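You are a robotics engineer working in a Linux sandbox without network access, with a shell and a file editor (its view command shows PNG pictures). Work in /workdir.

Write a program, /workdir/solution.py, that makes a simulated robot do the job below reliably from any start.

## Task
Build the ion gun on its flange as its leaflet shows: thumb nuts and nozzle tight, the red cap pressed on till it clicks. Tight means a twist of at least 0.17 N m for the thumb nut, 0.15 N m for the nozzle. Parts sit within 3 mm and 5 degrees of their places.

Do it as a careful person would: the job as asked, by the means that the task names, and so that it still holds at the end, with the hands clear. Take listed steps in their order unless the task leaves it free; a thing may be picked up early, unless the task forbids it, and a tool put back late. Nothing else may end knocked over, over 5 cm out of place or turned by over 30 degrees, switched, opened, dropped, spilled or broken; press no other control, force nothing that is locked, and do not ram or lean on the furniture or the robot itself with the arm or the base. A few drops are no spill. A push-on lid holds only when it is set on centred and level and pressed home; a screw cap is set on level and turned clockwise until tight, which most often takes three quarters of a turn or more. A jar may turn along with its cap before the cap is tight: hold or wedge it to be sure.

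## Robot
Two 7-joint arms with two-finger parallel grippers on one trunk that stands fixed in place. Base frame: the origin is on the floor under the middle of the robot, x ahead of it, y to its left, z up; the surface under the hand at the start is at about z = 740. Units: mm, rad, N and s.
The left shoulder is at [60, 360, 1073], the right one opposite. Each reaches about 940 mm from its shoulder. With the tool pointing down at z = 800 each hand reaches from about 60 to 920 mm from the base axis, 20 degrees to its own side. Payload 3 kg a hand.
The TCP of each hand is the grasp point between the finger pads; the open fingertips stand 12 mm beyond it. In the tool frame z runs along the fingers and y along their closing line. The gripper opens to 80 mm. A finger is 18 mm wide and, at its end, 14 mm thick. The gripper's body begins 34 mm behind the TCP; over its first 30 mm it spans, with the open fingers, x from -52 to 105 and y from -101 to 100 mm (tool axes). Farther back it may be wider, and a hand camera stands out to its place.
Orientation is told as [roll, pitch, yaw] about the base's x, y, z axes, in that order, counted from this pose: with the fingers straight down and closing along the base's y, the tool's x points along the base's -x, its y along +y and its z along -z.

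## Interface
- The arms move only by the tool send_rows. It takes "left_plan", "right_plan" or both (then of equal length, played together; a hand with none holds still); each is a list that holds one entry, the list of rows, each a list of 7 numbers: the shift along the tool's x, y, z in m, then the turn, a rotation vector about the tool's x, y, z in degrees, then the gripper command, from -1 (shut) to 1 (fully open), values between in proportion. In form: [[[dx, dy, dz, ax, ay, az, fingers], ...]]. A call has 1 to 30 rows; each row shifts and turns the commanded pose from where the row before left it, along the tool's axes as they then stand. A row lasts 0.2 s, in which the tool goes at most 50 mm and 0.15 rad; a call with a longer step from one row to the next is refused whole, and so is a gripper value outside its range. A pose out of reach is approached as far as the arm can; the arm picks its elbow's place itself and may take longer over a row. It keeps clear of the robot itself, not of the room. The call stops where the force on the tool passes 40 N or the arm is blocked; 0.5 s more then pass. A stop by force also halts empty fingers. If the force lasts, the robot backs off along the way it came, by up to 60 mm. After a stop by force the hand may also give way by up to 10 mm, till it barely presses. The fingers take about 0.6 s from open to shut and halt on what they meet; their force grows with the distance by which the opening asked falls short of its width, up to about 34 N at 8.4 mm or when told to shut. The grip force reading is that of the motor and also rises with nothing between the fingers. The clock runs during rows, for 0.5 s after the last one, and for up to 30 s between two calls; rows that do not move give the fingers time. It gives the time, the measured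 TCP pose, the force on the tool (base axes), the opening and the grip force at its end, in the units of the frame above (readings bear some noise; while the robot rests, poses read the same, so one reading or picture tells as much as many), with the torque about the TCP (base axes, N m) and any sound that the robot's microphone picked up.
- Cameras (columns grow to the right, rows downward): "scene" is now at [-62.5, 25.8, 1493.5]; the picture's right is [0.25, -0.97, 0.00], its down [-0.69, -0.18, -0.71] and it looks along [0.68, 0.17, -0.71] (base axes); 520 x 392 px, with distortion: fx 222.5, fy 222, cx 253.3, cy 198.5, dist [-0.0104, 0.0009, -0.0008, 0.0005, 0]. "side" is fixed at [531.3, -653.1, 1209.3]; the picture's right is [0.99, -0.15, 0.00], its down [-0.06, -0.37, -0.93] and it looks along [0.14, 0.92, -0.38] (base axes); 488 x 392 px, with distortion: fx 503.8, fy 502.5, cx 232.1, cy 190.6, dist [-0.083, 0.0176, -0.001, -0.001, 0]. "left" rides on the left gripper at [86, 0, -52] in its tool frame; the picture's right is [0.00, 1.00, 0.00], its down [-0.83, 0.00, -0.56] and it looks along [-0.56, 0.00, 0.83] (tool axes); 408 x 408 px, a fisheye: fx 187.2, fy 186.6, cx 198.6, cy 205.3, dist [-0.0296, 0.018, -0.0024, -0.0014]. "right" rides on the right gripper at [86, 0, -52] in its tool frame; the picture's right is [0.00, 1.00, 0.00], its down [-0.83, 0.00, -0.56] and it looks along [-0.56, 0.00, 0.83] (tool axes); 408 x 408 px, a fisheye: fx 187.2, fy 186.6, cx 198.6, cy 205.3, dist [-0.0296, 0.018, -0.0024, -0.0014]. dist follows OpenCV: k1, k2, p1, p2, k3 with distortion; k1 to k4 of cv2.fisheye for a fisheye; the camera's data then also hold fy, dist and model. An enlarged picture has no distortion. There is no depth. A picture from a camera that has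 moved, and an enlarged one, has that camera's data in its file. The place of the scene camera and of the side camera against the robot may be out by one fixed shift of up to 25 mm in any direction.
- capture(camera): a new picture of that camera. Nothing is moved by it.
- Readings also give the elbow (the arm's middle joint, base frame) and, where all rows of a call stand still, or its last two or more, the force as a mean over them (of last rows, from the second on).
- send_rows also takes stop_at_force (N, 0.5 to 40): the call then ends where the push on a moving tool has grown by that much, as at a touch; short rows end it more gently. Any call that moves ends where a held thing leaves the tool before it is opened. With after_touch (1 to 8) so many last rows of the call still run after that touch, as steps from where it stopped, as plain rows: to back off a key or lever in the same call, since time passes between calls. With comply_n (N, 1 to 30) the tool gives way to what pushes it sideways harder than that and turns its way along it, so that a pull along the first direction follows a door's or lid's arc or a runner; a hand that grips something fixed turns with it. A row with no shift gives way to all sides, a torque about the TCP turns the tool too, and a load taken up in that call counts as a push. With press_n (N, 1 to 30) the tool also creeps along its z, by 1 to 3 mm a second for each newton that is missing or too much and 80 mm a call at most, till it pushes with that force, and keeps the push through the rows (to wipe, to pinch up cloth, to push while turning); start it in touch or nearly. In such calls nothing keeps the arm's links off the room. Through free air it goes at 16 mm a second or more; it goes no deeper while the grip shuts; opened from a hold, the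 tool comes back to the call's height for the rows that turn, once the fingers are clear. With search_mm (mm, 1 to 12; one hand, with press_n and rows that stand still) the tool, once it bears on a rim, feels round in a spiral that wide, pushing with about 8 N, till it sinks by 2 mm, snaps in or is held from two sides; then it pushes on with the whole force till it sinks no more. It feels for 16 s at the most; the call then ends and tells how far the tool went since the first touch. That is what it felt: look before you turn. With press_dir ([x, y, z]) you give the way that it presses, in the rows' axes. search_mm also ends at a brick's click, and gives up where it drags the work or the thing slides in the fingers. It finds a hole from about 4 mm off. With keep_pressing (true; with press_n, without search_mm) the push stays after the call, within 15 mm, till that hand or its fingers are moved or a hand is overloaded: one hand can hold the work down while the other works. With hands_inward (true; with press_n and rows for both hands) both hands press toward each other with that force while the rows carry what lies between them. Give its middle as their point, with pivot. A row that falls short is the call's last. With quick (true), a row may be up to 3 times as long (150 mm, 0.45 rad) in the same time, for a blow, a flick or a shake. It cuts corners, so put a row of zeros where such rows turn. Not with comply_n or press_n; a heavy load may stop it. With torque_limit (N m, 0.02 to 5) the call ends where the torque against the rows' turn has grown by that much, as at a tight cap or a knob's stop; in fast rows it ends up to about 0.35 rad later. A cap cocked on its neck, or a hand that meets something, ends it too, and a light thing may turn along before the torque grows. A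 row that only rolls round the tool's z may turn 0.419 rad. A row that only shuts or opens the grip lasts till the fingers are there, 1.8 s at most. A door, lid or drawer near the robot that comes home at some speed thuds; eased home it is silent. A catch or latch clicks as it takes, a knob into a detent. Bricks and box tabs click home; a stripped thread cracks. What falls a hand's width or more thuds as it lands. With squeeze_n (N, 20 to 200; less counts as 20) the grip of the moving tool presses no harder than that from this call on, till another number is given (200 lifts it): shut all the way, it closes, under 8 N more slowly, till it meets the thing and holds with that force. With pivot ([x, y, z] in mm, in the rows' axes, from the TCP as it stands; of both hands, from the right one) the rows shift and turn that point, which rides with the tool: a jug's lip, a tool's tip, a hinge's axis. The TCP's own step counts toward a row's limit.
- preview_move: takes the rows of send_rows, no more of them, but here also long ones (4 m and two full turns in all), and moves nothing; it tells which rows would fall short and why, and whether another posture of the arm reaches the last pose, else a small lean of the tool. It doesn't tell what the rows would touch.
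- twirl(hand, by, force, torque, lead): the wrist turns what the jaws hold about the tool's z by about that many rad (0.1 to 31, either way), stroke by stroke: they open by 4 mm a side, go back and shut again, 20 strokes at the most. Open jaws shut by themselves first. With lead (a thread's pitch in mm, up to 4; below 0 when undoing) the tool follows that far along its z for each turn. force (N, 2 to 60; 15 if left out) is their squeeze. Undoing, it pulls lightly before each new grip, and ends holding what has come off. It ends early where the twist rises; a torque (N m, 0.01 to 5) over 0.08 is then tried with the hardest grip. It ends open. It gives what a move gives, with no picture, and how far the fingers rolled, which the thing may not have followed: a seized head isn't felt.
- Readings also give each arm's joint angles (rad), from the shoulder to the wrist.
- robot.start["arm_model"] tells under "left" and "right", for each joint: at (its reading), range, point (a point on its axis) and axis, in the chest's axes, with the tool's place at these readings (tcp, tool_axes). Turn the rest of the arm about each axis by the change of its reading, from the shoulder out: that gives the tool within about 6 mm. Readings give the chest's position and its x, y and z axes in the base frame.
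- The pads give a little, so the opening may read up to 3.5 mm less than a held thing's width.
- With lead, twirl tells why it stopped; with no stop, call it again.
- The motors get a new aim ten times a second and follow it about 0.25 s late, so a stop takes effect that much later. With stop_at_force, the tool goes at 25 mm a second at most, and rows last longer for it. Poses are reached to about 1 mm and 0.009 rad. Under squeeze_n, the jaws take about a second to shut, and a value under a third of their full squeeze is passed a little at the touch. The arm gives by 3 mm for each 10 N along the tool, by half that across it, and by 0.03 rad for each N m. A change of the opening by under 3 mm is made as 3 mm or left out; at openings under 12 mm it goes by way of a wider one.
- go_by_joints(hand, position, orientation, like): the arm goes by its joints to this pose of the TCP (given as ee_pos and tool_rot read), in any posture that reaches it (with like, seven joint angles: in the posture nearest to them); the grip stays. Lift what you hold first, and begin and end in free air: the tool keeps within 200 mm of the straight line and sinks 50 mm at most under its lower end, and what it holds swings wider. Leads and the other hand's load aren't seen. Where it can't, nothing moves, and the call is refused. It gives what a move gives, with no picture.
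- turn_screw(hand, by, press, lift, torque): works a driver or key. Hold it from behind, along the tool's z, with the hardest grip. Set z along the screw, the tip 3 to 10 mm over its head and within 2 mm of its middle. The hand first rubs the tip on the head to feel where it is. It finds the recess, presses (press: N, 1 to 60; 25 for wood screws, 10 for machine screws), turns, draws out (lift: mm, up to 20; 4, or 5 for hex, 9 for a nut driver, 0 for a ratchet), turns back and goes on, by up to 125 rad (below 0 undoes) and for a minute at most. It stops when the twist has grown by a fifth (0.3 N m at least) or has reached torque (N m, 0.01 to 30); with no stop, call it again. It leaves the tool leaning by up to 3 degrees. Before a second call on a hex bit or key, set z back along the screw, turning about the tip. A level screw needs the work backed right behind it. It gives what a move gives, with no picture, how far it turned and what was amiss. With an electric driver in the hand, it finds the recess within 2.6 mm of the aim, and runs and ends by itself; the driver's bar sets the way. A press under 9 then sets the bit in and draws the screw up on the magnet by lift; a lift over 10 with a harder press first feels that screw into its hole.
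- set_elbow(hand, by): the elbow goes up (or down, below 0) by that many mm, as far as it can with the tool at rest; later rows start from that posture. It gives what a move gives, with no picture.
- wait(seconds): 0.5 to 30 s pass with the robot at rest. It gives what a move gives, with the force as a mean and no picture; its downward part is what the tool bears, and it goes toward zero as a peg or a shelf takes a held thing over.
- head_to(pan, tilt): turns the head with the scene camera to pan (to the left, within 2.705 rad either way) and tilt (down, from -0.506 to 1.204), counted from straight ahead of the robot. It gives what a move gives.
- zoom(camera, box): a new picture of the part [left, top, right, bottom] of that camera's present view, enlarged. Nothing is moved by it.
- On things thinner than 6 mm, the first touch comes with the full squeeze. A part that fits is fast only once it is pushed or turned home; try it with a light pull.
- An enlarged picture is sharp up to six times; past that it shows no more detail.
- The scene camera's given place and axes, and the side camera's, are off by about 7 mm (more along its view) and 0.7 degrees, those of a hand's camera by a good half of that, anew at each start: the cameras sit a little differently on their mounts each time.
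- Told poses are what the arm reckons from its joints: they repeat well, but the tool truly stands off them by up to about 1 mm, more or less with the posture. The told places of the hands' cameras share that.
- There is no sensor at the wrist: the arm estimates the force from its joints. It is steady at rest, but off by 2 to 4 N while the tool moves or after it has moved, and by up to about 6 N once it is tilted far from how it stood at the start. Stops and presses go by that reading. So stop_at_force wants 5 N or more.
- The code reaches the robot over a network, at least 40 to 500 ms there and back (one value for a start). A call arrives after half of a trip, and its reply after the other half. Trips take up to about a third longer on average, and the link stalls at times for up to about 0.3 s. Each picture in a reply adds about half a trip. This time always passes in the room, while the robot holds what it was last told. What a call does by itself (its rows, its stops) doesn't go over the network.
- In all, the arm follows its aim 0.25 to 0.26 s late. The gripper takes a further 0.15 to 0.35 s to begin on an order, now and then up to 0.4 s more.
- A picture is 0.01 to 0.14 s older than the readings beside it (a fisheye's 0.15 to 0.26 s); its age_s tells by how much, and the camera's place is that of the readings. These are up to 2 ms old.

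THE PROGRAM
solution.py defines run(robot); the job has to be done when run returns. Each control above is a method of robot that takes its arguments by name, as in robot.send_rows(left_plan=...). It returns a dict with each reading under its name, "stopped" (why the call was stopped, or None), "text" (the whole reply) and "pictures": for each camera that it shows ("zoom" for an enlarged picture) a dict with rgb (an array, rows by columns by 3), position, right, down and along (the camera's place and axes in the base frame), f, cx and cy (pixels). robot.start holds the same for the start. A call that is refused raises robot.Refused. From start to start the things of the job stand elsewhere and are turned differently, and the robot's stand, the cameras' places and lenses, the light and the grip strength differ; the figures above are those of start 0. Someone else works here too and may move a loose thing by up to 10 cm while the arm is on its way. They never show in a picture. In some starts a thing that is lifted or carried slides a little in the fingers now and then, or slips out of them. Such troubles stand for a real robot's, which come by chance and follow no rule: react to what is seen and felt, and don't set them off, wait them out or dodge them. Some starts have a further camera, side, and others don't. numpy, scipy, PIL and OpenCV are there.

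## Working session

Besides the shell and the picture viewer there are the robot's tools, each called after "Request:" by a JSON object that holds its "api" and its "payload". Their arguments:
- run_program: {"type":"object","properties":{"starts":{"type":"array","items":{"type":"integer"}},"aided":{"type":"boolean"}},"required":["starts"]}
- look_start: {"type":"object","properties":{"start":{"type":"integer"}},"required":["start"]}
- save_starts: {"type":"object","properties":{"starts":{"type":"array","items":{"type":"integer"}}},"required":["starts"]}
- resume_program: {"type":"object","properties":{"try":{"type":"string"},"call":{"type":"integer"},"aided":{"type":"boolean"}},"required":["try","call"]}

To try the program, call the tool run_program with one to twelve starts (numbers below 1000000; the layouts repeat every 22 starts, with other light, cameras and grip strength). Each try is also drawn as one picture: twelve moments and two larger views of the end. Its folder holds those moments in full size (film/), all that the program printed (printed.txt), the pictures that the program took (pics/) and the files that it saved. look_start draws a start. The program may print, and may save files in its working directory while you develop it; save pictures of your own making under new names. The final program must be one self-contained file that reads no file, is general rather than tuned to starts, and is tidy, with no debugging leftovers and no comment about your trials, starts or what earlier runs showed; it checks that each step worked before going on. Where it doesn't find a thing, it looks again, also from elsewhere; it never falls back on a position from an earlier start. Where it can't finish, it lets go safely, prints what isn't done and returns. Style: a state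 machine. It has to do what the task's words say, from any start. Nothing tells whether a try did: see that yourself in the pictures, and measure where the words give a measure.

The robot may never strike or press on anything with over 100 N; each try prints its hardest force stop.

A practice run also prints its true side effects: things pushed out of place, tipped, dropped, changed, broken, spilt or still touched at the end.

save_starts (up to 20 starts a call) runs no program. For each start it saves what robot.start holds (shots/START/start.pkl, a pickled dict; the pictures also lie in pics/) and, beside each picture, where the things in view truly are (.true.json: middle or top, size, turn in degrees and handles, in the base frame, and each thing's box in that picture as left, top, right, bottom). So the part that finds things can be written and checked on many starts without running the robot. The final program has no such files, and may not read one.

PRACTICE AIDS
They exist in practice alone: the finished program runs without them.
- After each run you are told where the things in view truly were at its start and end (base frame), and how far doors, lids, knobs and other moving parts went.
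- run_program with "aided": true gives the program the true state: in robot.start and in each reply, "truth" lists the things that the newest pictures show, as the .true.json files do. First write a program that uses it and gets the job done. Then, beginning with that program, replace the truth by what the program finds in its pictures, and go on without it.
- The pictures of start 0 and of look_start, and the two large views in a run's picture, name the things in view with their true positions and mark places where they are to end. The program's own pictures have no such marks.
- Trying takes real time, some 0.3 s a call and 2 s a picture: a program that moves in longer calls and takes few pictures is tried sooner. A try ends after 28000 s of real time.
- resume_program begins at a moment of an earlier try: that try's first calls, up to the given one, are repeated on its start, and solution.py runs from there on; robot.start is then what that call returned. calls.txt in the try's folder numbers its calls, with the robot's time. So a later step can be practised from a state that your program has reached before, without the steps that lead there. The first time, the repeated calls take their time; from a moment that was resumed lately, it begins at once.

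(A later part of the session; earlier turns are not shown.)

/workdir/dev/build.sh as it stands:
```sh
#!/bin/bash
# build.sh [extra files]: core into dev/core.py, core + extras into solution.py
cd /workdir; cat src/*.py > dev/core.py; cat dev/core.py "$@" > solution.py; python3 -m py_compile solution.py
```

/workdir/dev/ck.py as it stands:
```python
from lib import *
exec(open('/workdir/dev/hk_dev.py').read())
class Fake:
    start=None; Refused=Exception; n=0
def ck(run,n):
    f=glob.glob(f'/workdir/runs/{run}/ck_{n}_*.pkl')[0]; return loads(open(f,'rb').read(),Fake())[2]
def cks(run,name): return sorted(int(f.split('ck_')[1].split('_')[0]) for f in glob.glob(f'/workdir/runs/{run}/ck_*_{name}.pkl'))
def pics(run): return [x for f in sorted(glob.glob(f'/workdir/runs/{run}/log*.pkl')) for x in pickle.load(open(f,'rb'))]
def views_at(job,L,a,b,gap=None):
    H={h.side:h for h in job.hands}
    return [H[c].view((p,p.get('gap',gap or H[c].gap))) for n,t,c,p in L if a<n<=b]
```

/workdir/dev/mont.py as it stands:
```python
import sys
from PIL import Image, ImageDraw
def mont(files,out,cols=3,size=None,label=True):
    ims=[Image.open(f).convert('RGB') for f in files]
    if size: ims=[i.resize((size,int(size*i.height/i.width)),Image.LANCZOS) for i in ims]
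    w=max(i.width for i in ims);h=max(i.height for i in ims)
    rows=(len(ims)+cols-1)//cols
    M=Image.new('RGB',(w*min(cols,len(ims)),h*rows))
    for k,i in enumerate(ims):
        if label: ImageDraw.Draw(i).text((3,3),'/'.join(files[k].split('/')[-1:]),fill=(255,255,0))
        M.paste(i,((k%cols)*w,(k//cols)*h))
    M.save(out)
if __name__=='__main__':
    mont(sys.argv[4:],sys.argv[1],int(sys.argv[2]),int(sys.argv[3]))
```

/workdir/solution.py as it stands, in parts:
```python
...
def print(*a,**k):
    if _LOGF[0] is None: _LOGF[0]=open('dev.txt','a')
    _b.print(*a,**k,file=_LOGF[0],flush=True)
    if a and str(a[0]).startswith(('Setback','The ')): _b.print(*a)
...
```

```bash
sleep 270; grep -c done /tmp/s0.txt /tmp/s1.txt; cat /tmp/s0.txt /tmp/s1.txt | grep -v " done " | awk '$1>135' | cut -c1-300
```

```text
/tmp/s0.txt:47
/tmp/s1.txt:54
166 025_start3    cathode [670. 155. 757.] t180:  l p-33>48 t90 @659,215| l p15>15 t90 @730,334| l p-33>48 t0 @732,332| 11
174 026_start34    nozzle [646. 298. 770.] t180:  l p-33>48 t90 @766,264| l p0>0 t90 @766,268| l p-33>48 t0 @760,272| 9
178 026_start40    aperture insert [590. 206. 751.] t155:  lE p-10>-10 t180 @706,315| l p-33>48 t90 @707,316| l p-33>48 t0 @711,318| 11
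182 023_start16    aperture insert [839. 388. 747.] t180:  l p48>-33 t90 @692,313|nozz l p0>0 t0 @743,180| l p48>-33 t0 @702,282| 36
177 026_start38    aperture insert [889. 446. 748.] t180:  l p48>-33 t90 @762,188|nozz l p0>0 t0 @684,307| l p0>0 t90 @678,-79| l p48>-33 t0 @766,237| 43
201 026_start29    aperture insert [539. 148. 748.] t180: nozz l p-33>48 t90 @699,307| l p48>-33 t90 @629,334| l p43>-33 t0 @619,337| 15
207 026_start38    aperture insert [795. 377. 749.] t90:  l p-10>-10 t90 @756,189|nozz l p0>0 t0 @686,319| l p0>0 t90 @750,239| l p48>-33 t0 @761,212| 62
```

```bash
cd /workdir; dev/build.sh; cp solution.py bak/core_027.py; python3 -m pyflakes solution.py 2>&1 | head; awk 'length>124' solution.py | head; grep -n "open(\|pickle\|start [0-9]\|trial\|debug\|TODO" solution.py; grep -n "print(" solution.py; python3 - <<'E'
import ast,re
s=open('/workdir/solution.py').read(); t=ast.parse(s)
names=[n.name for n in ast.walk(t) if isinstance(n,(ast.FunctionDef,ast.ClassDef))]+[x.id for n in t.body if isinstance(n,ast.Assign) for tt in n.targets for x in ast.walk(tt) if isinstance(x,ast.Name)]
print([n for n in names if len(re.findall(r'\b'+n+r'\b',s))<2])
E
```

```text
python3.13: No module named pyflakes
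1073:        def take_best(trials, least_match):
1074:            trials = [(worth(trial), trial) for trial in trials if trial and trial.match > least_match]
1075:            for score, trial in sorted(trials, key=lambda item: -item[0]):
1076:                inside = trial.middle + 0.6 * (trial.skin - trial.middle)
1077:                if trial.score > 22 and worth(trial) > max(0.5 * score, 8) \
1079:                    things.append(trial)
1080:                    explain(trial)
1090:            trials = [self.fit(kind, seed, views) for kind in group for seed in self.seeds(kind, seeding, points)]
1091:            take_best(trials + [hint for hint in hints if hint and hint.kind in group and hint not in things], 0.35)
1647:                print(f"Setback: {trouble}")
1718:            print(f"Not done: {seat.kind.name}")
1720:            print("The ion gun is built.")
1909:            print("The flange is hard to see from here.")
2005:            print(f"The {name} is not home yet.")
2010:        print(f"Fitted: {name}")
2037:            print(f"The {plan.thing.kind.name} has slipped out of the fingers.")
['__call__', '__matmul__']
```

Request:
{"api": "run_program", "payload": {"starts": [20,21,22,24,26,30,33,36,39,60]}}

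```text
start 20: the program ran to its end; ended at 1658 s after 1140 calls; force stops 0; side effects: gun nozzle on the floor; picture: runs/027_start20/film.png
truly, at the start (base frame, mm): ring magnet middle [616.0, 121.0, 757.0], turned 152.0 degrees; cathode middle [575.0, 207.0, 745.0], turned -108.0 degrees; long spacer middle [646.0, -2.0, 764.0], turned -7.0 degrees; long spacer middle [541.0, 26.0, 746.0], turned 95.0 degrees; long spacer middle [858.0, -45.0, 746.0], turned -97.0 degrees; anode plate middle [638.0, 385.0, 759.0], turned -160.0 degrees; medium spacer middle [553.0, 13.0, 748.0], turned 147.0 degrees; medium spacer middle [613.0, 62.0, 760.0], turned -120.0 degrees; medium spacer middle [760.0, -48.0, 760.0], turned -132.0 degrees; extractor plate middle [818.0, 375.0, 758.0], turned -97.0 degrees; short spacer middle [600.0, -109.0, 758.0], turned -180.0 degrees; short spacer middle [621.0, -221.0, 746.0], turned -165.0 degrees; short spacer middle [565.0, -42.0, 758.0], turned 66.0 degrees; front plate middle [798.0, 256.0, 758.0], turned -97.0 degrees; aperture insert middle [735.0, 444.0, 759.0], turned -121.0 degrees; thumb nut middle [800.0, -195.0, 750.0], turned 54.0 degrees
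truly, at the end (base frame, mm): ring magnet middle [714.0, 141.0, 775.0], turned 99.0 degrees; cathode middle [714.0, 140.0, 785.0], turned -81.0 degrees; long spacer middle [752.0, 136.0, 782.0], turned -15.0 degrees; long spacer middle [690.0, 111.0, 782.0], turned -174.0 degrees; long spacer middle [700.0, 176.0, 782.0], turned -122.0 degrees; anode plate middle [708.0, 134.0, 801.0], turned 142.0 degrees; medium spacer middle [691.0, 111.0, 804.0], turned 130.0 degrees; medium spacer middle [700.0, 176.0, 804.0], turned -129.0 degrees; medium spacer middle [751.0, 135.0, 804.0], turned -147.0 degrees; extractor plate middle [723.0, 139.0, 818.0], turned -98.0 degrees; short spacer middle [752.0, 135.0, 821.0], turned 172.0 degrees; short spacer middle [691.0, 111.0, 821.0], turned -173.0 degrees; short spacer middle [700.0, 176.0, 821.0], turned 57.0 degrees; front plate middle [723.0, 139.0, 834.0], turned -99.0 degrees; aperture insert middle [714.0, 141.0, 842.0], turned -130.0 degrees; thumb nut middle [690.0, 111.0, 840.0], turned -3.0 degrees
Fitted: ring magnet
Setback: the left hand was stopped: stopped in row 8 (left hand): the held thing left the tool; the commanded pose is now the measured one
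The cathode has slipped out of the fingers.
Fitted: cathode
Fitted: long spacer
Fitted: long spacer
Fitted: long spacer
Fitted: anode plate
Fitted: medium spacer
Fitted: medium spacer
Fitted: medium spacer
Fitted: extractor plate
Fitted: short spacer
Fitted: short spacer
Fitted: short spacer
Fitted: front plate
Fitted: thumb nut
Fitted: thumb nut
Fitted: thumb nut
Fitted: aperture insert
Setback: the left hand was stopped: stopped in row 4 (left hand): the held thing left the tool; the commanded pose is now the measured one
The nozzle has slipped out of the fingers.
Not done: nozzle
Not done: red cap

start 21: the program ran to its end; ended at 1363 s after 979 calls; force stops 0; side effects: none; picture: runs/027_start21/film.png
truly, at the start (base frame, mm): ring magnet middle [577.0, -76.0, 757.0], turned -39.0 degrees; cathode middle [561.0, 332.0, 749.0], turned 76.0 degrees; long spacer middle [638.0, 220.0, 764.0], turned 157.0 degrees; long spacer middle [656.0, -99.0, 764.0], turned -176.0 degrees; long spacer middle [834.0, -120.0, 752.0], turned -111.0 degrees; anode plate middle [674.0, 360.0, 759.0], turned -27.0 degrees; medium spacer middle [539.0, 31.0, 746.0], turned -97.0 degrees; medium spacer middle [711.0, -102.0, 760.0], turned -20.0 degrees; medium spacer middle [790.0, -101.0, 760.0], turned -73.0 degrees; extractor plate middle [783.0, 307.0, 758.0], turned -93.0 degrees; short spacer middle [650.0, -304.0, 746.0], turned 40.0 degrees; short spacer middle [560.0, -156.0, 758.0], turned 175.0 degrees; short spacer middle [761.0, -181.0, 758.0], turned -141.0 degrees; front plate middle [772.0, 187.0, 758.0], turned -93.0 degrees; aperture insert middle [577.0, 270.0, 759.0], turned 120.0 degrees; thumb nut middle [598.0, -272.0, 750.0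], turned -73.0 degrees
truly, at the end (base frame, mm): ring magnet middle [697.0, 66.0, 775.0], turned -103.0 degrees; cathode middle [697.0, 66.0, 785.0], turned 39.0 degrees; long spacer middle [681.0, 100.0, 782.0], turned 149.0 degrees; long spacer middle [734.0, 64.0, 782.0], turned -177.0 degrees; long spacer middle [675.0, 35.0, 782.0], turned -173.0 degrees; anode plate middle [693.0, 75.0, 801.0], turned 26.0 degrees; medium spacer middle [675.0, 35.0, 804.0], turned -151.0 degrees; medium spacer middle [735.0, 63.0, 804.0], turned -26.0 degrees; medium spacer middle [680.0, 101.0, 804.0], turned -78.0 degrees; extractor plate middle [707.0, 66.0, 818.0], turned -94.0 degrees; short spacer middle [675.0, 35.0, 821.0], turned 35.0 degrees; short spacer middle [734.0, 64.0, 821.0], turned 172.0 degrees; short spacer middle [681.0, 100.0, 821.0], turned -146.0 degrees; front plate middle [707.0, 66.0, 834.0], turned -94.0 degrees; aperture insert middle [697.0, 66.0, 842.0], turned 100.0 degrees; thumb nut middle [680.0, 100.0, 840.0], turned -117.0 degrees
Fitted: ring magnet
Setback: the cathode is not seen where it was
Fitted: cathode
Fitted: long spacer
Fitted: long spacer
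Fitted: long spacer
Fitted: anode plate
Fitted: medium spacer
Fitted: medium spacer
Fitted: medium spacer
Fitted: extractor plate
Fitted: short spacer
Fitted: short spacer
Fitted: short spacer
Fitted: front plate
Fitted: thumb nut
Fitted: thumb nut
Fitted: thumb nut
Fitted: aperture insert
Fitted: nozzle
Fitted: red cap
The ion gun is built.

start 22: the program ran to its end; ended at 1368 s after 923 calls; force stops 0; side effects: none; picture: runs/027_start22/film.png
truly, at the start (base frame, mm): ring magnet middle [565.0, 434.0, 757.0], turned -24.0 degrees; cathode middle [641.0, 311.0, 757.0], turned 114.0 degrees; long spacer middle [652.0, 85.0, 764.0], turned 168.0 degrees; long spacer middle [561.0, 364.0, 764.0], turned 175.0 degrees; long spacer middle [778.0, 68.0, 764.0], turned 18.0 degrees; anode plate middle [660.0, 426.0, 759.0], turned 10.0 degrees; medium spacer middle [686.0, 351.0, 760.0], turned -69.0 degrees; medium spacer middle [604.0, 306.0, 760.0], turned 40.0 degrees; medium spacer middle [808.0, 74.0, 760.0], turned 153.0 degrees; extractor plate middle [767.0, 478.0, 758.0], turned -90.0 degrees; short spacer middle [661.0, -33.0, 758.0], turned 157.0 degrees; short spacer middle [583.0, 51.0, 758.0], turned -89.0 degrees; short spacer middle [868.0, -6.0, 746.0], turned 57.0 degrees; front plate middle [762.0, 358.0, 758.0], turned -90.0 degrees; aperture insert middle [577.0, 487.0, 759.0], turned -175.0 degrees; thumb nut middle [660.0, -85.0, 750.0], turned -66.0 degrees
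truly, at the end (base frame, mm): ring magnet middle [693.0, 232.0, 775.0], turned -9.0 degrees; cathode middle [693.0, 232.0, 785.0], turned 83.0 degrees; long spacer middle [731.0, 232.0, 782.0], turned 167.0 degrees; long spacer middle [675.0, 265.0, 782.0], turned 163.0 degrees; long spacer middle [673.0, 200.0, 782.0], turned 14.0 degrees; anode plate middle [689.0, 241.0, 801.0], turned 29.0 degrees; medium spacer middle [675.0, 266.0, 804.0], turned -70.0 degrees; medium spacer middle [673.0, 200.0, 804.0], turned 71.0 degrees; medium spacer middle [731.0, 231.0, 804.0], turned 76.0 degrees; extractor plate middle [702.0, 233.0, 818.0], turned -91.0 degrees; short spacer middle [731.0, 231.0, 821.0], turned 155.0 degrees; short spacer middle [674.0, 266.0, 821.0], turned -106.0 degrees; short spacer middle [673.0, 200.0, 821.0], turned 58.0 degrees; front plate middle [702.0, 232.0, 834.0], turned -91.0 degrees; aperture insert middle [693.0, 232.0, 842.0], turned -177.0 degrees; thumb nut middle [675.0, 266.0, 840.0], turned -140.0 degrees
Fitted: ring magnet
Fitted: cathode
Fitted: long spacer
Fitted: long spacer
Fitted: long spacer
Fitted: anode plate
Fitted: medium spacer
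Fitted: medium spacer
Fitted: medium spacer
Fitted: extractor plate
Fitted: short spacer
Fitted: short spacer
Fitted: short spacer
Fitted: front plate
Fitted: thumb nut
Fitted: thumb nut
Fitted: thumb nut
Fitted: aperture insert
Fitted: nozzle
Fitted: red cap
The ion gun is built.

start 24: the program ran to its end; ended at 1480 s after 1120 calls; force stops 1, the hardest at 40 N; side effects: none; picture: runs/027_start24/film.png
truly, at the start (base frame, mm): ring magnet middle [663.0, 360.0, 745.0], turned -142.0 degrees; cathode middle [611.0, 149.0, 757.0], turned -124.0 degrees; long spacer middle [698.0, 162.0, 764.0], turned 66.0 degrees; long spacer middle [655.0, 196.0, 764.0], turned 43.0 degrees; long spacer middle [870.0, -123.0, 752.0], turned 101.0 degrees; anode plate middle [651.0, 279.0, 759.0], turned -91.0 degrees; medium spacer middle [626.0, -40.0, 760.0], turned 118.0 degrees; medium spacer middle [551.0, -141.0, 746.0], turned -89.0 degrees; medium spacer middle [818.0, -156.0, 760.0], turned 154.0 degrees; extractor plate middle [776.0, 278.0, 758.0], turned -91.0 degrees; short spacer middle [696.0, -271.0, 758.0], turned -121.0 degrees; short spacer middle [607.0, -267.0, 758.0], turned -29.0 degrees; short spacer middle [820.0, -189.0, 758.0], turned 96.0 degrees; front plate middle [769.0, 158.0, 758.0], turned -91.0 degrees; aperture insert middle [581.0, 334.0, 759.0], turned 121.0 degrees; thumb nut middle [751.0, -325.0, 750.0], turned -130.0 degrees
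truly, at the end (base frame, mm): ring magnet middle [698.0, 34.0, 775.0], turned -114.0 degrees; cathode middle [698.0, 34.0, 785.0], turned -112.0 degrees; long spacer middle [736.0, 33.0, 782.0], turned 74.0 degrees; long spacer middle [680.0, 67.0, 782.0], turned 41.0 degrees; long spacer middle [678.0, 1.0, 782.0], turned 104.0 degrees; anode plate middle [708.0, 34.0, 801.0], turned -92.0 degrees; medium spacer middle [736.0, 32.0, 804.0], turned 72.0 degrees; medium spacer middle [678.0, 2.0, 804.0], turned 131.0 degrees; medium spacer middle [681.0, 67.0, 804.0], turned 132.0 degrees; extractor plate middle [708.0, 34.0, 818.0], turned -92.0 degrees; short spacer middle [678.0, 2.0, 821.0], turned -124.0 degrees; short spacer middle [681.0, 67.0, 821.0], turned -34.0 degrees; short spacer middle [736.0, 33.0, 821.0], turned 95.0 degrees; front plate middle [708.0, 34.0, 834.0], turned -92.0 degrees; aperture insert middle [698.0, 34.0, 842.0], turned 119.0 degrees; thumb nut middle [678.0, 2.0, 840.0], turned -119.0 degrees
Fitted: ring magnet
Fitted: cathode
Fitted: long spacer
Fitted: long spacer
Setback: the long spacer is not seen where it was
Fitted: long spacer
Setback: the left hand was stopped: stopped in row 5 (left hand): the held thing left the tool; the commanded pose is now the measured one
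The anode plate has slipped out of the fingers.
Fitted: anode plate
Fitted: medium spacer
Fitted: medium spacer
Fitted: medium spacer
Fitted: extractor plate
Fitted: short spacer
Fitted: short spacer
Fitted: short spacer
Fitted: front plate
Fitted: thumb nut
Setback: the right hand was stopped: stopped in row 4 (right hand): the held thing left the tool; the commanded pose is now the measured one
The thumb nut has slipped out of the fingers.
Fitted: thumb nut
Fitted: thumb nut
Fitted: aperture insert
Fitted: nozzle
Fitted: red cap
The ion gun is built.

start 26: the program ran to its end; ended at 1511 s after 995 calls; force stops 0; side effects: none; picture: runs/027_start26/film.png
truly, at the start (base frame, mm): ring magnet middle [709.0, 217.0, 757.0], turned 12.0 degrees; cathode middle [562.0, 117.0, 745.0], turned 16.0 degrees; long spacer middle [649.0, -63.0, 764.0], turned -33.0 degrees; long spacer middle [708.0, 172.0, 764.0], turned 102.0 degrees; long spacer middle [793.0, -42.0, 764.0], turned -92.0 degrees; anode plate middle [631.0, 384.0, 758.0], turned 112.0 degrees; medium spacer middle [559.0, -22.0, 748.0], turned -21.0 degrees; medium spacer middle [583.0, 216.0, 760.0], turned 109.0 degrees; medium spacer middle [806.0, -114.0, 760.0], turned -113.0 degrees; extractor plate middle [792.0, 308.0, 758.0], turned -92.0 degrees; short spacer middle [850.0, -243.0, 746.0], turned 173.0 degrees; short spacer middle [855.0, -206.0, 746.0], turned 124.0 degrees; short spacer middle [618.0, -239.0, 758.0], turned -137.0 degrees; front plate middle [784.0, 189.0, 758.0], turned -92.0 degrees; aperture insert middle [609.0, -25.0, 759.0], turned 38.0 degrees; thumb nut middle [850.0, -135.0, 750.0], turned -30.0 degrees
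truly, at the end (base frame, mm): ring magnet middle [711.0, 65.0, 775.0], turned -6.0 degrees; cathode middle [710.0, 65.0, 785.0], turned -48.0 degrees; long spacer middle [749.0, 63.0, 782.0], turned -36.0 degrees; long spacer middle [690.0, 34.0, 782.0], turned 98.0 degrees; long spacer middle [693.0, 99.0, 782.0], turned -94.0 degrees; anode plate middle [707.0, 75.0, 801.0], turned 27.0 degrees; medium spacer middle [690.0, 34.0, 804.0], turned 6.0 degrees; medium spacer middle [693.0, 100.0, 804.0], turned 135.0 degrees; medium spacer middle [749.0, 64.0, 804.0], turned -114.0 degrees; extractor plate middle [720.0, 65.0, 818.0], turned -93.0 degrees; short spacer middle [690.0, 33.0, 821.0], turned 173.0 degrees; short spacer middle [748.0, 63.0, 821.0], turned 123.0 degrees; short spacer middle [693.0, 100.0, 821.0], turned -140.0 degrees; front plate middle [720.0, 66.0, 834.0], turned -93.0 degrees; aperture insert middle [710.0, 66.0, 842.0], turned 50.0 degrees; thumb nut middle [690.0, 34.0, 840.0], turned -88.0 degrees
Fitted: ring magnet
Fitted: cathode
Fitted: long spacer
Fitted: long spacer
Fitted: long spacer
Fitted: anode plate
Fitted: medium spacer
Fitted: medium spacer
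Fitted: medium spacer
Fitted: extractor plate
Fitted: short spacer
Fitted: short spacer
Fitted: short spacer
Fitted: front plate
Fitted: thumb nut
Fitted: thumb nut
Fitted: thumb nut
Fitted: aperture insert
Fitted: nozzle
Fitted: red cap
The ion gun is built.

start 30: the program ran to its end; ended at 1777 s after 1095 calls; force stops 0; side effects: none; picture: runs/027_start30/film.png
truly, at the start (base frame, mm): ring magnet middle [659.0, 136.0, 757.0], turned -86.0 degrees; cathode middle [713.0, 191.0, 757.0], turned -164.0 degrees; long spacer middle [750.0, -117.0, 764.0], turned -127.0 degrees; long spacer middle [586.0, -35.0, 764.0], turned -179.0 degrees; long spacer middle [788.0, -104.0, 764.0], turned -17.0 degrees; anode plate middle [679.0, 299.0, 759.0], turned -95.0 degrees; medium spacer middle [573.0, 215.0, 746.0], turned 85.0 degrees; medium spacer middle [629.0, -49.0, 760.0], turned -123.0 degrees; medium spacer middle [839.0, -131.0, 748.0], turned 86.0 degrees; extractor plate middle [803.0, 288.0, 758.0], turned -95.0 degrees; short spacer middle [806.0, -259.0, 758.0], turned 39.0 degrees; short spacer middle [822.0, -306.0, 746.0], turned 63.0 degrees; short spacer middle [648.0, -289.0, 746.0], turned -42.0 degrees; front plate middle [788.0, 169.0, 758.0], turned -95.0 degrees; aperture insert middle [562.0, 107.0, 748.0], turned -31.0 degrees; thumb nut middle [532.0, -246.0, 752.0], turned 18.0 degrees
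truly, at the end (base frame, mm): ring magnet middle [709.0, 50.0, 775.0], turned -93.0 degrees; cathode middle [710.0, 51.0, 785.0], turned -169.0 degrees; long spacer middle [747.0, 47.0, 782.0], turned -132.0 degrees; long spacer middle [687.0, 20.0, 782.0], turned 176.0 degrees; long spacer middle [693.0, 85.0, 782.0], turned -20.0 degrees; anode plate middle [718.0, 50.0, 801.0], turned -96.0 degrees; medium spacer middle [687.0, 20.0, 804.0], turned 53.0 degrees; medium spacer middle [747.0, 47.0, 804.0], turned -142.0 degrees; medium spacer middle [694.0, 85.0, 804.0], turned 84.0 degrees; extractor plate middle [719.0, 50.0, 818.0], turned -96.0 degrees; short spacer middle [686.0, 20.0, 821.0], turned 31.0 degrees; short spacer middle [747.0, 46.0, 821.0], turned 73.0 degrees; short spacer middle [694.0, 85.0, 821.0], turned -49.0 degrees; front plate middle [719.0, 50.0, 834.0], turned -96.0 degrees; aperture insert middle [709.0, 51.0, 842.0], turned -67.0 degrees; thumb nut middle [687.0, 20.0, 840.0], turned 56.0 degrees
Fitted: ring magnet
Fitted: cathode
Setback: the long spacer is not seen where it was
Fitted: long spacer
Fitted: long spacer
Fitted: long spacer
Fitted: anode plate
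Fitted: medium spacer
Fitted: medium spacer
Fitted: medium spacer
Fitted: extractor plate
Fitted: short spacer
Fitted: short spacer
Fitted: short spacer
Fitted: front plate
Fitted: thumb nut
Fitted: thumb nut
Fitted: thumb nut
Fitted: aperture insert
Setback: the right hand was stopped: stopped in row 3 (right hand): the held thing left the tool; the commanded pose is now the measured one
The nozzle has slipped out of the fingers.
Fitted: nozzle
Fitted: red cap
The ion gun is built.

start 33: the program ran to its end; ended at 1660 s after 1146 calls; force stops 0; side effects: none; picture: runs/027_start33/film.png
truly, at the start (base frame, mm): ring magnet middle [596.0, 122.0, 757.0], turned -2.0 degrees; cathode middle [731.0, 318.0, 757.0], turned 47.0 degrees; long spacer middle [597.0, -23.0, 764.0], turned -73.0 degrees; long spacer middle [677.0, 263.0, 764.0], turned 95.0 degrees; long spacer middle [852.0, -59.0, 752.0], turned 35.0 degrees; anode plate middle [626.0, 381.0, 759.0], turned 151.0 degrees; medium spacer middle [557.0, -196.0, 748.0], turned 116.0 degrees; medium spacer middle [652.0, 35.0, 760.0], turned -57.0 degrees; medium spacer middle [793.0, -46.0, 760.0], turned -93.0 degrees; extractor plate middle [803.0, 352.0, 758.0], turned -93.0 degrees; short spacer middle [779.0, -216.0, 746.0], turned 177.0 degrees; short spacer middle [657.0, -72.0, 758.0], turned 173.0 degrees; short spacer middle [644.0, -226.0, 746.0], turned 111.0 degrees; front plate middle [792.0, 233.0, 758.0], turned -93.0 degrees; aperture insert middle [572.0, 235.0, 747.0], turned -101.0 degrees; thumb nut middle [828.0, -134.0, 762.0], turned -112.0 degrees
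truly, at the end (base frame, mm): ring magnet middle [715.0, 111.0, 775.0], turned -6.0 degrees; cathode middle [715.0, 111.0, 785.0], turned 34.0 degrees; long spacer middle [754.0, 109.0, 782.0], turned -77.0 degrees; long spacer middle [699.0, 145.0, 782.0], turned 91.0 degrees; long spacer middle [695.0, 79.0, 782.0], turned 2.0 degrees; anode plate middle [711.0, 104.0, 801.0], turned 146.0 degrees; medium spacer middle [694.0, 80.0, 804.0], turned 112.0 degrees; medium spacer middle [699.0, 146.0, 804.0], turned 13.0 degrees; medium spacer middle [754.0, 109.0, 804.0], turned -94.0 degrees; extractor plate middle [725.0, 110.0, 818.0], turned -94.0 degrees; short spacer middle [694.0, 80.0, 821.0], turned 176.0 degrees; short spacer middle [753.0, 108.0, 821.0], turned 172.0 degrees; short spacer middle [699.0, 146.0, 821.0], turned 99.0 degrees; front plate middle [725.0, 111.0, 834.0], turned -94.0 degrees; aperture insert middle [715.0, 112.0, 842.0], turned -164.0 degrees; thumb nut middle [699.0, 145.0, 840.0], turned -136.0 degrees
Fitted: ring magnet
Setback: the cathode is not seen where it was
Fitted: cathode
Fitted: long spacer
Fitted: long spacer
Fitted: long spacer
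Fitted: anode plate
Fitted: medium spacer
Fitted: medium spacer
Fitted: medium spacer
Fitted: extractor plate
Fitted: short spacer
Fitted: short spacer
Fitted: short spacer
Fitted: front plate
Fitted: thumb nut
Fitted: thumb nut
Fitted: thumb nut
Fitted: aperture insert
Fitted: nozzle
Fitted: red cap
The ion gun is built.

start 36: the program ran to its end; ended at 1421 s after 957 calls; force stops 0; side effects: none; picture: runs/027_start36/film.png
truly, at the start (base frame, mm): ring magnet middle [561.0, 325.0, 757.0], turned -116.0 degrees; cathode middle [692.0, 191.0, 757.0], turned 179.0 degrees; long spacer middle [610.0, 61.0, 764.0], turned 110.0 degrees; long spacer middle [623.0, -25.0, 764.0], turned 60.0 degrees; long spacer middle [821.0, -83.0, 764.0], turned 11.0 degrees; anode plate middle [640.0, 315.0, 759.0], turned -174.0 degrees; medium spacer middle [576.0, -36.0, 760.0], turned 8.0 degrees; medium spacer middle [547.0, 2.0, 746.0], turned -117.0 degrees; medium spacer middle [788.0, -81.0, 760.0], turned -88.0 degrees; extractor plate middle [762.0, 317.0, 758.0], turned -88.0 degrees; short spacer middle [591.0, -203.0, 758.0], turned -97.0 degrees; short spacer middle [603.0, -290.0, 746.0], turned -39.0 degrees; short spacer middle [853.0, -142.0, 746.0], turned -161.0 degrees; front plate middle [762.0, 197.0, 758.0], turned -88.0 degrees; aperture insert middle [713.0, 389.0, 747.0], turned 54.0 degrees; thumb nut middle [864.0, -242.0, 750.0], turned -45.0 degrees
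truly, at the end (base frame, mm): ring magnet middle [697.0, 69.0, 775.0], turned -70.0 degrees; cathode middle [696.0, 69.0, 785.0], turned -106.0 degrees; long spacer middle [677.0, 102.0, 782.0], turned 110.0 degrees; long spacer middle [735.0, 70.0, 782.0], turned 60.0 degrees; long spacer middle [678.0, 36.0, 782.0], turned 57.0 degrees; anode plate middle [692.0, 61.0, 801.0], turned 151.0 degrees; medium spacer middle [734.0, 69.0, 804.0], turned 9.0 degrees; medium spacer middle [678.0, 36.0, 804.0], turned 180.0 degrees; medium spacer middle [677.0, 101.0, 804.0], turned -87.0 degrees; extractor plate middle [706.0, 69.0, 818.0], turned -89.0 degrees; short spacer middle [735.0, 69.0, 821.0], turned -96.0 degrees; short spacer middle [678.0, 102.0, 821.0], turned -38.0 degrees; short spacer middle [678.0, 35.0, 821.0], turned -163.0 degrees; front plate middle [706.0, 69.0, 834.0], turned -90.0 degrees; aperture insert middle [697.0, 69.0, 842.0], turned 85.0 degrees; thumb nut middle [678.0, 36.0, 840.0], turned -102.0 degrees
Fitted: ring magnet
Fitted: cathode
Fitted: long spacer
Fitted: long spacer
Fitted: long spacer
Fitted: anode plate
Fitted: medium spacer
Fitted: medium spacer
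Fitted: medium spacer
Fitted: extractor plate
Fitted: short spacer
Fitted: short spacer
Fitted: short spacer
Fitted: front plate
Fitted: thumb nut
Fitted: thumb nut
Fitted: thumb nut
Fitted: aperture insert
Fitted: nozzle
Fitted: red cap
The ion gun is built.

start 39: the program ran to its end; ended at 1387 s after 1015 calls; force stops 0; side effects: none; picture: runs/027_start39/film.png
truly, at the start (base frame, mm): ring magnet middle [611.0, 269.0, 754.0], turned 85.0 degrees; cathode middle [629.0, 189.0, 757.0], turned -94.0 degrees; long spacer middle [568.0, -157.0, 752.0], turned -45.0 degrees; long spacer middle [643.0, -53.0, 764.0], turned -41.0 degrees; long spacer middle [875.0, -191.0, 752.0], turned -14.0 degrees; anode plate middle [701.0, 262.0, 759.0], turned -96.0 degrees; medium spacer middle [559.0, -206.0, 748.0], turned -101.0 degrees; medium spacer middle [557.0, -21.0, 748.0], turned -51.0 degrees; medium spacer middle [797.0, -147.0, 760.0], turned -96.0 degrees; extractor plate middle [825.0, 250.0, 758.0], turned -96.0 degrees; short spacer middle [692.0, -226.0, 758.0], turned 42.0 degrees; short spacer middle [866.0, -313.0, 746.0], turned 62.0 degrees; short spacer middle [747.0, -382.0, 746.0], turned -138.0 degrees; front plate middle [606.0, 65.0, 758.0], turned -157.0 degrees; aperture insert middle [745.0, 184.0, 759.0], turned 28.0 degrees; thumb nut middle [661.0, -299.0, 750.0], turned -124.0 degrees
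truly, at the end (base frame, mm): ring magnet middle [728.0, 14.0, 775.0], turned -66.0 degrees; cathode middle [728.0, 14.0, 785.0], turned -131.0 degrees; long spacer middle [713.0, 48.0, 782.0], turned -52.0 degrees; long spacer middle [766.0, 10.0, 782.0], turned -67.0 degrees; long spacer middle [705.0, -16.0, 782.0], turned 0.0 degrees; anode plate middle [738.0, 12.0, 801.0], turned -97.0 degrees; medium spacer middle [705.0, -16.0, 804.0], turned -76.0 degrees; medium spacer middle [713.0, 48.0, 804.0], turned -85.0 degrees; medium spacer middle [766.0, 9.0, 804.0], turned -103.0 degrees; extractor plate middle [737.0, 13.0, 818.0], turned -97.0 degrees; short spacer middle [765.0, 9.0, 821.0], turned 66.0 degrees; short spacer middle [705.0, -17.0, 821.0], turned 139.0 degrees; short spacer middle [713.0, 49.0, 821.0], turned -114.0 degrees; front plate middle [722.0, 7.0, 834.0], turned 143.0 degrees; aperture insert middle [727.0, 14.0, 842.0], turned 37.0 degrees; thumb nut middle [766.0, 9.0, 840.0], turned -178.0 degrees
Fitted: ring magnet
Fitted: cathode
Fitted: long spacer
Fitted: long spacer
Fitted: long spacer
Setback: the left hand was stopped: stopped in row 4 (left hand): the held thing left the tool; the commanded pose is now the measured one
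The anode plate has slipped out of the fingers.
Fitted: anode plate
Fitted: medium spacer
Fitted: medium spacer
Fitted: medium spacer
Fitted: extractor plate
Fitted: short spacer
Fitted: short spacer
Fitted: short spacer
Fitted: front plate
Fitted: thumb nut
Fitted: thumb nut
Fitted: thumb nut
Fitted: aperture insert
Fitted: nozzle
Fitted: red cap
The ion gun is built.

start 60: the program ran to its end; ended at 1760 s after 1258 calls; force stops 0; side effects: none; picture: runs/027_start60/film.png
truly, at the start (base frame, mm): ring magnet middle [609.0, 231.0, 745.0], turned 27.0 degrees; cathode middle [740.0, 157.0, 757.0], turned -162.0 degrees; long spacer middle [584.0, 75.0, 746.0], turned 82.0 degrees; long spacer middle [580.0, -74.0, 752.0], turned 82.0 degrees; long spacer middle [813.0, -67.0, 764.0], turned -96.0 degrees; anode plate middle [706.0, 362.0, 760.0], turned 128.0 degrees; medium spacer middle [659.0, 79.0, 760.0], turned -150.0 degrees; medium spacer middle [596.0, -41.0, 760.0], turned -89.0 degrees; medium spacer middle [887.0, -126.0, 748.0], turned 176.0 degrees; extractor plate middle [841.0, 282.0, 758.0], turned -96.0 degrees; short spacer middle [673.0, -195.0, 758.0], turned -32.0 degrees; short spacer middle [759.0, -337.0, 746.0], turned -45.0 degrees; short spacer middle [582.0, -324.0, 746.0], turned 102.0 degrees; front plate middle [823.0, 163.0, 758.0], turned -96.0 degrees; aperture insert middle [839.0, 387.0, 747.0], turned 95.0 degrees; thumb nut middle [675.0, -307.0, 750.0], turned 94.0 degrees
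truly, at the end (base frame, mm): ring magnet middle [740.0, 46.0, 775.0], turned -41.0 degrees; cathode middle [740.0, 46.0, 785.0], turned 175.0 degrees; long spacer middle [716.0, 16.0, 782.0], turned -156.0 degrees; long spacer middle [726.0, 82.0, 782.0], turned 90.0 degrees; long spacer middle [777.0, 41.0, 782.0], turned -114.0 degrees; anode plate middle [734.0, 39.0, 801.0], turned 143.0 degrees; medium spacer middle [725.0, 82.0, 804.0], turned -158.0 degrees; medium spacer middle [778.0, 41.0, 804.0], turned -97.0 degrees; medium spacer middle [717.0, 16.0, 804.0], turned 129.0 degrees; extractor plate middle [750.0, 45.0, 818.0], turned -98.0 degrees; short spacer middle [777.0, 42.0, 821.0], turned -81.0 degrees; short spacer middle [717.0, 16.0, 821.0], turned -52.0 degrees; short spacer middle [726.0, 81.0, 821.0], turned 112.0 degrees; front plate middle [750.0, 46.0, 834.0], turned -98.0 degrees; aperture insert middle [740.0, 47.0, 842.0], turned 170.0 degrees; thumb nut middle [778.0, 41.0, 840.0], turned 29.0 degrees
Fitted: ring magnet
Fitted: cathode
Fitted: long spacer
Fitted: long spacer
Fitted: long spacer
Fitted: anode plate
Fitted: medium spacer
Fitted: medium spacer
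Fitted: medium spacer
Fitted: extractor plate
Fitted: short spacer
Fitted: short spacer
Fitted: short spacer
Fitted: front plate
Fitted: thumb nut
Setback: the right hand was stopped: stopped in row 4 (right hand): the held thing left the tool; the commanded pose is now the measured one
The thumb nut has slipped out of the fingers.
Fitted: thumb nut
Fitted: thumb nut
Fitted: aperture insert
Setback: the left hand was stopped: stopped in row 4 (left hand): the held thing left the tool; the commanded pose is now the measured one
The nozzle has slipped out of the fingers.
Fitted: nozzle
Fitted: red cap
The ion gun is built.
```

```bash
cd /workdir; ls runs/027_start20 runs/027_start20/film; grep -n -i "left the tool" -B6 -A4 runs/027_start20/calls.txt | cut -c1-260; echo; grep -n -i "force" runs/027_start24/calls.txt | grep -v stop_at_force | cut -c1-300 | head
```

```text
runs/027_start20:
calls.txt
film
film.png
pics
printed.txt
solution.py

runs/027_start20/film:
00_0s.png
01_49s.png
02_84s.png
03_175s.png
04_281s.png
05_393s.png
06_604s.png
07_785s.png
08_973s.png
09_1202s.png
10_1404s.png
11_1658s.png
```

View /workdir/runs/027_start20/film.png

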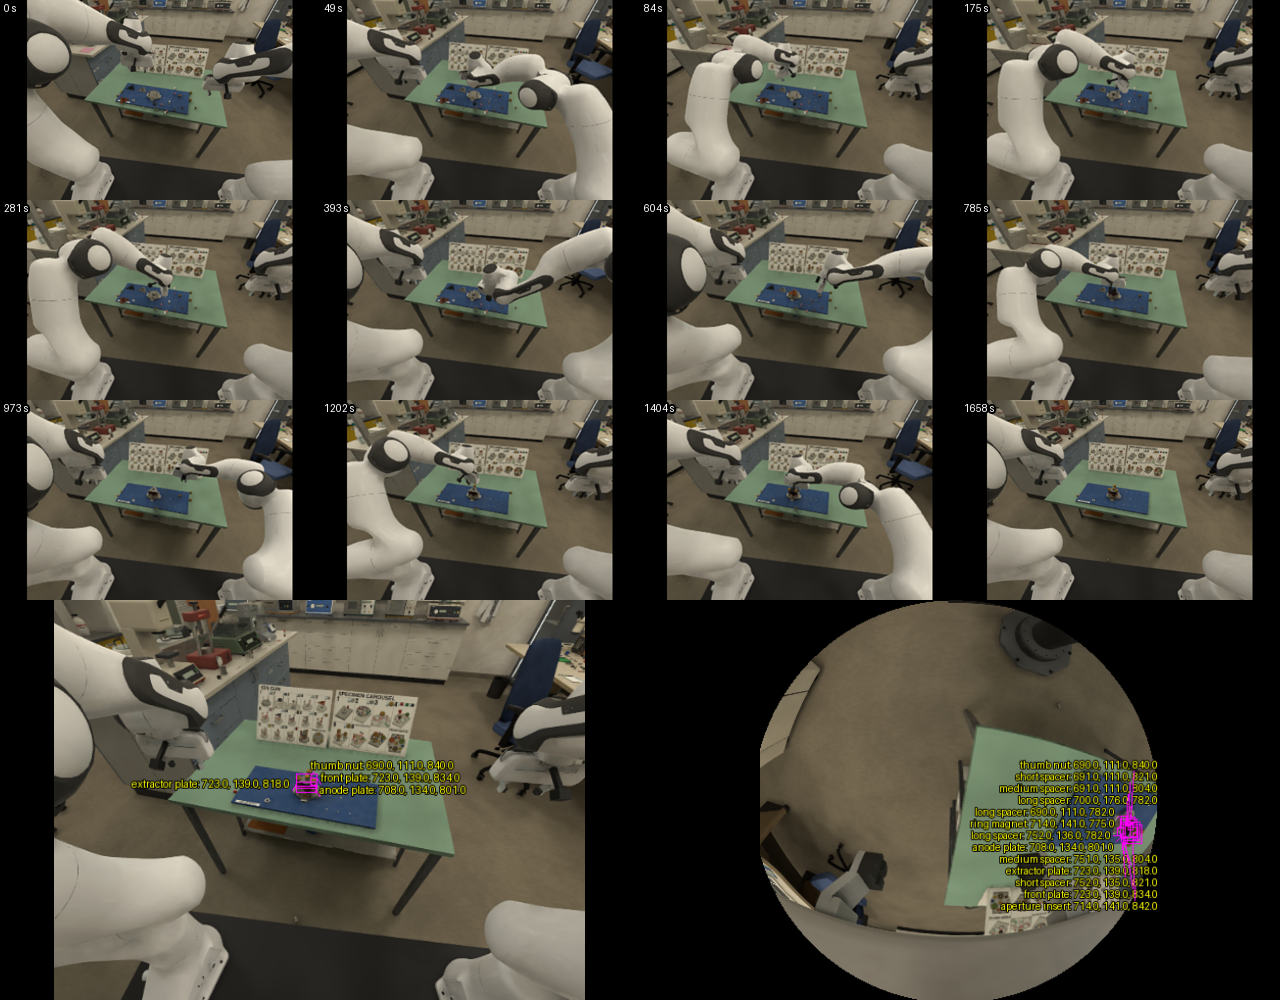

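```bash
cd /workdir; head -5 runs/027_start20/calls.txt | cut -c1-300; grep -v "zoom\|preview" runs/027_start20/calls.txt | awk '{$1="";$2="";print}' | cut -c1-60 | sed 's/[0-9.-]\+/N/g' | sort | uniq -c | sort -rn | head -20; ls runs/027_start20/pics | wc -l; ls runs/027_start20/pics | tail -5
```

```text
1 0.2 s preview_move
2 2.3 s send_rows
3 2.6 s preview_move
4 4.1 s send_rows
5 4.4 s zoom
    575   s send_rows
      5   s go_by_joints
646
992_zoom.png
995_zoom.json
995_zoom.png
999_zoom.json
999_zoom.png
```

```bash
cd /workdir; F=""; for s in 21 22 24 26 30 33 36 39 60; do F="$F runs/027_start$s/pics/$(ls runs/027_start$s/pics | grep zoom.png | sort -n | tail -1)"; done; python3 dev/mont.py /tmp/end027.png 3 400 $F; python3 - <<'E'
import numpy as np
L=[l.split() for l in open('/workdir/runs/027_start24/calls.txt')]
t=[float(l[1]) for l in L]
s=''
for k in range(1,len(L)):
    n=L[k][3]
    s+= ('z' if n=='zoom' else 'p' if n=='preview_move' else f' {t[k]-t[k-1]:.1f} ')
    if k%60==0: s+=f'\n[{k+1}]'
print(s[s.index('[721]'):].replace('  ',' '))
E
```

```text
[721] 1.9 zp 1.8 zp 3.5 zpp 3.4 z 2.2 1.1 1.2 1.1 1.4 1.5 p 1.3 zp 2.6 zp 3.6 zp 1.7 zp 1.8 zp 3.5 zpp 3.3 z 2.2 1.1 1.4 1.7 p 1.9 z 1.6 2.0 1.1 1.4 1.5 p 1.1 zp 3.4 zp 2.9 
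[781]zpp 2.5 z 2.0 1.1 1.3 1.6 p 2.4 z 1.2 z 1.3 1.4 1.6 p 3.0 3.6 3.3 3.4 3.1 1.1 3.4 3.0 3.5 3.2 1.1 3.4 3.4 3.5 3.2 1.1 3.6 3.6 3.5 3.2 1.1 3.6 3.1 3.4 3.1 3.5 0.9 2.3 1.2 2.1 0.8 2.4 1.3 1.3 zp 2.8 zp 3.7 zp
[841] 3.4 zpp 3.8 z 2.3 1.2 1.3 1.7 p 5.5 z 1.6 1.9 1.1 1.4 1.5 p 1.1 zp 2.2 zp 3.0 zpp 4.2 z 2.5 1.1 1.4 1.5 p 2.8 z 1.6 1.9 1.6 1.4 1.5 p 1.1 zp 2.2 zp 2.9 zpp 2.2 z 2.0 1.1 1.4 1.5 
[901]p 1.9 z 1.2 z 1.3 1.4 1.5 p 1.4 1.2 3.1 3.2 3.5 3.5 1.1 3.5 3.5 3.5 3.5 1.1 3.5 3.5 3.5 3.5 1.1 3.4 3.4 3.5 3.5 1.1 3.6 3.1 3.6 3.1 1.1 3.6 3.1 3.8 0.8 2.3 1.8 0.9 2.3 1.4 1.1 zp 4.7 p 2.1 zp 2.2 zp 3.1 zpp
[961] 2.8 z 2.0 1.1 1.3 1.6 p 2.6 z 1.2 z 1.3 1.5 1.3 2.1 1.1 1.3 1.4 1.1 zp 2.0 zp 2.1 zp 3.2 zpp 3.6 z 2.6 1.4 1.3 1.8 p 2.4 z 1.6 2.0 0.9 1.3 1.6 p 1.7 zp 3.4 zp 2.9 zpp 3.9 z 2.3 1.2 
[1021] 1.3 1.5 p 4.2 z 1.6 1.9 1.2 1.3 1.6 p 3.0 zp 2.2 zp 2.9 zpp 2.2 z 2.2 1.2 1.3 1.6 p 1.9 z 1.2 z 1.3 1.5 1.5 p 2.3 3.4 3.4 3.4 3.4 1.1 3.4 3.4 3.6 3.6 1.2 3.5 3.6 3.4 0.8 2.7 2.1 0.9 2.6 1.4 1.1 zp 1.8 
[1081]zp 3.7 zp 2.2 zpp 3.3 z 2.0 1.2 1.3 1.6 p 1.8 z 1.2 z 1.3 4.4 1.6 5.1 1.2 1.3 1.2 1.1 1.2 1.1 1.1 1.2 1.5 1.2 1.3 1.6 zp 3.2 
```

View /tmp/end027.png

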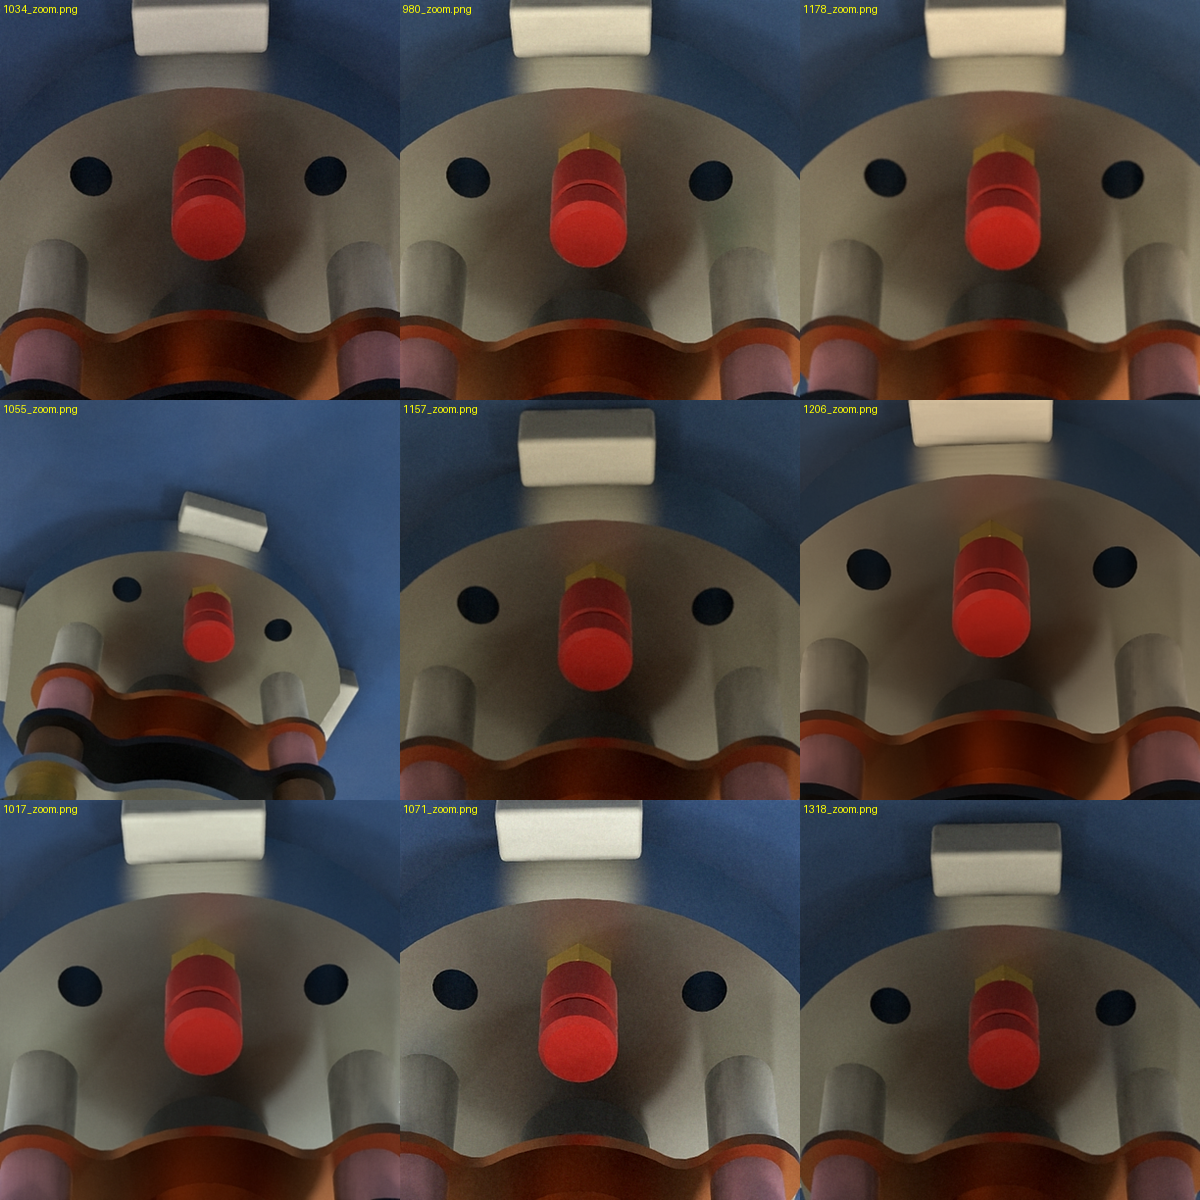

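```bash
cd /workdir; dev/build.sh dev/hk_dev.py dev/hk_log.py
```

```text
(no output)
```

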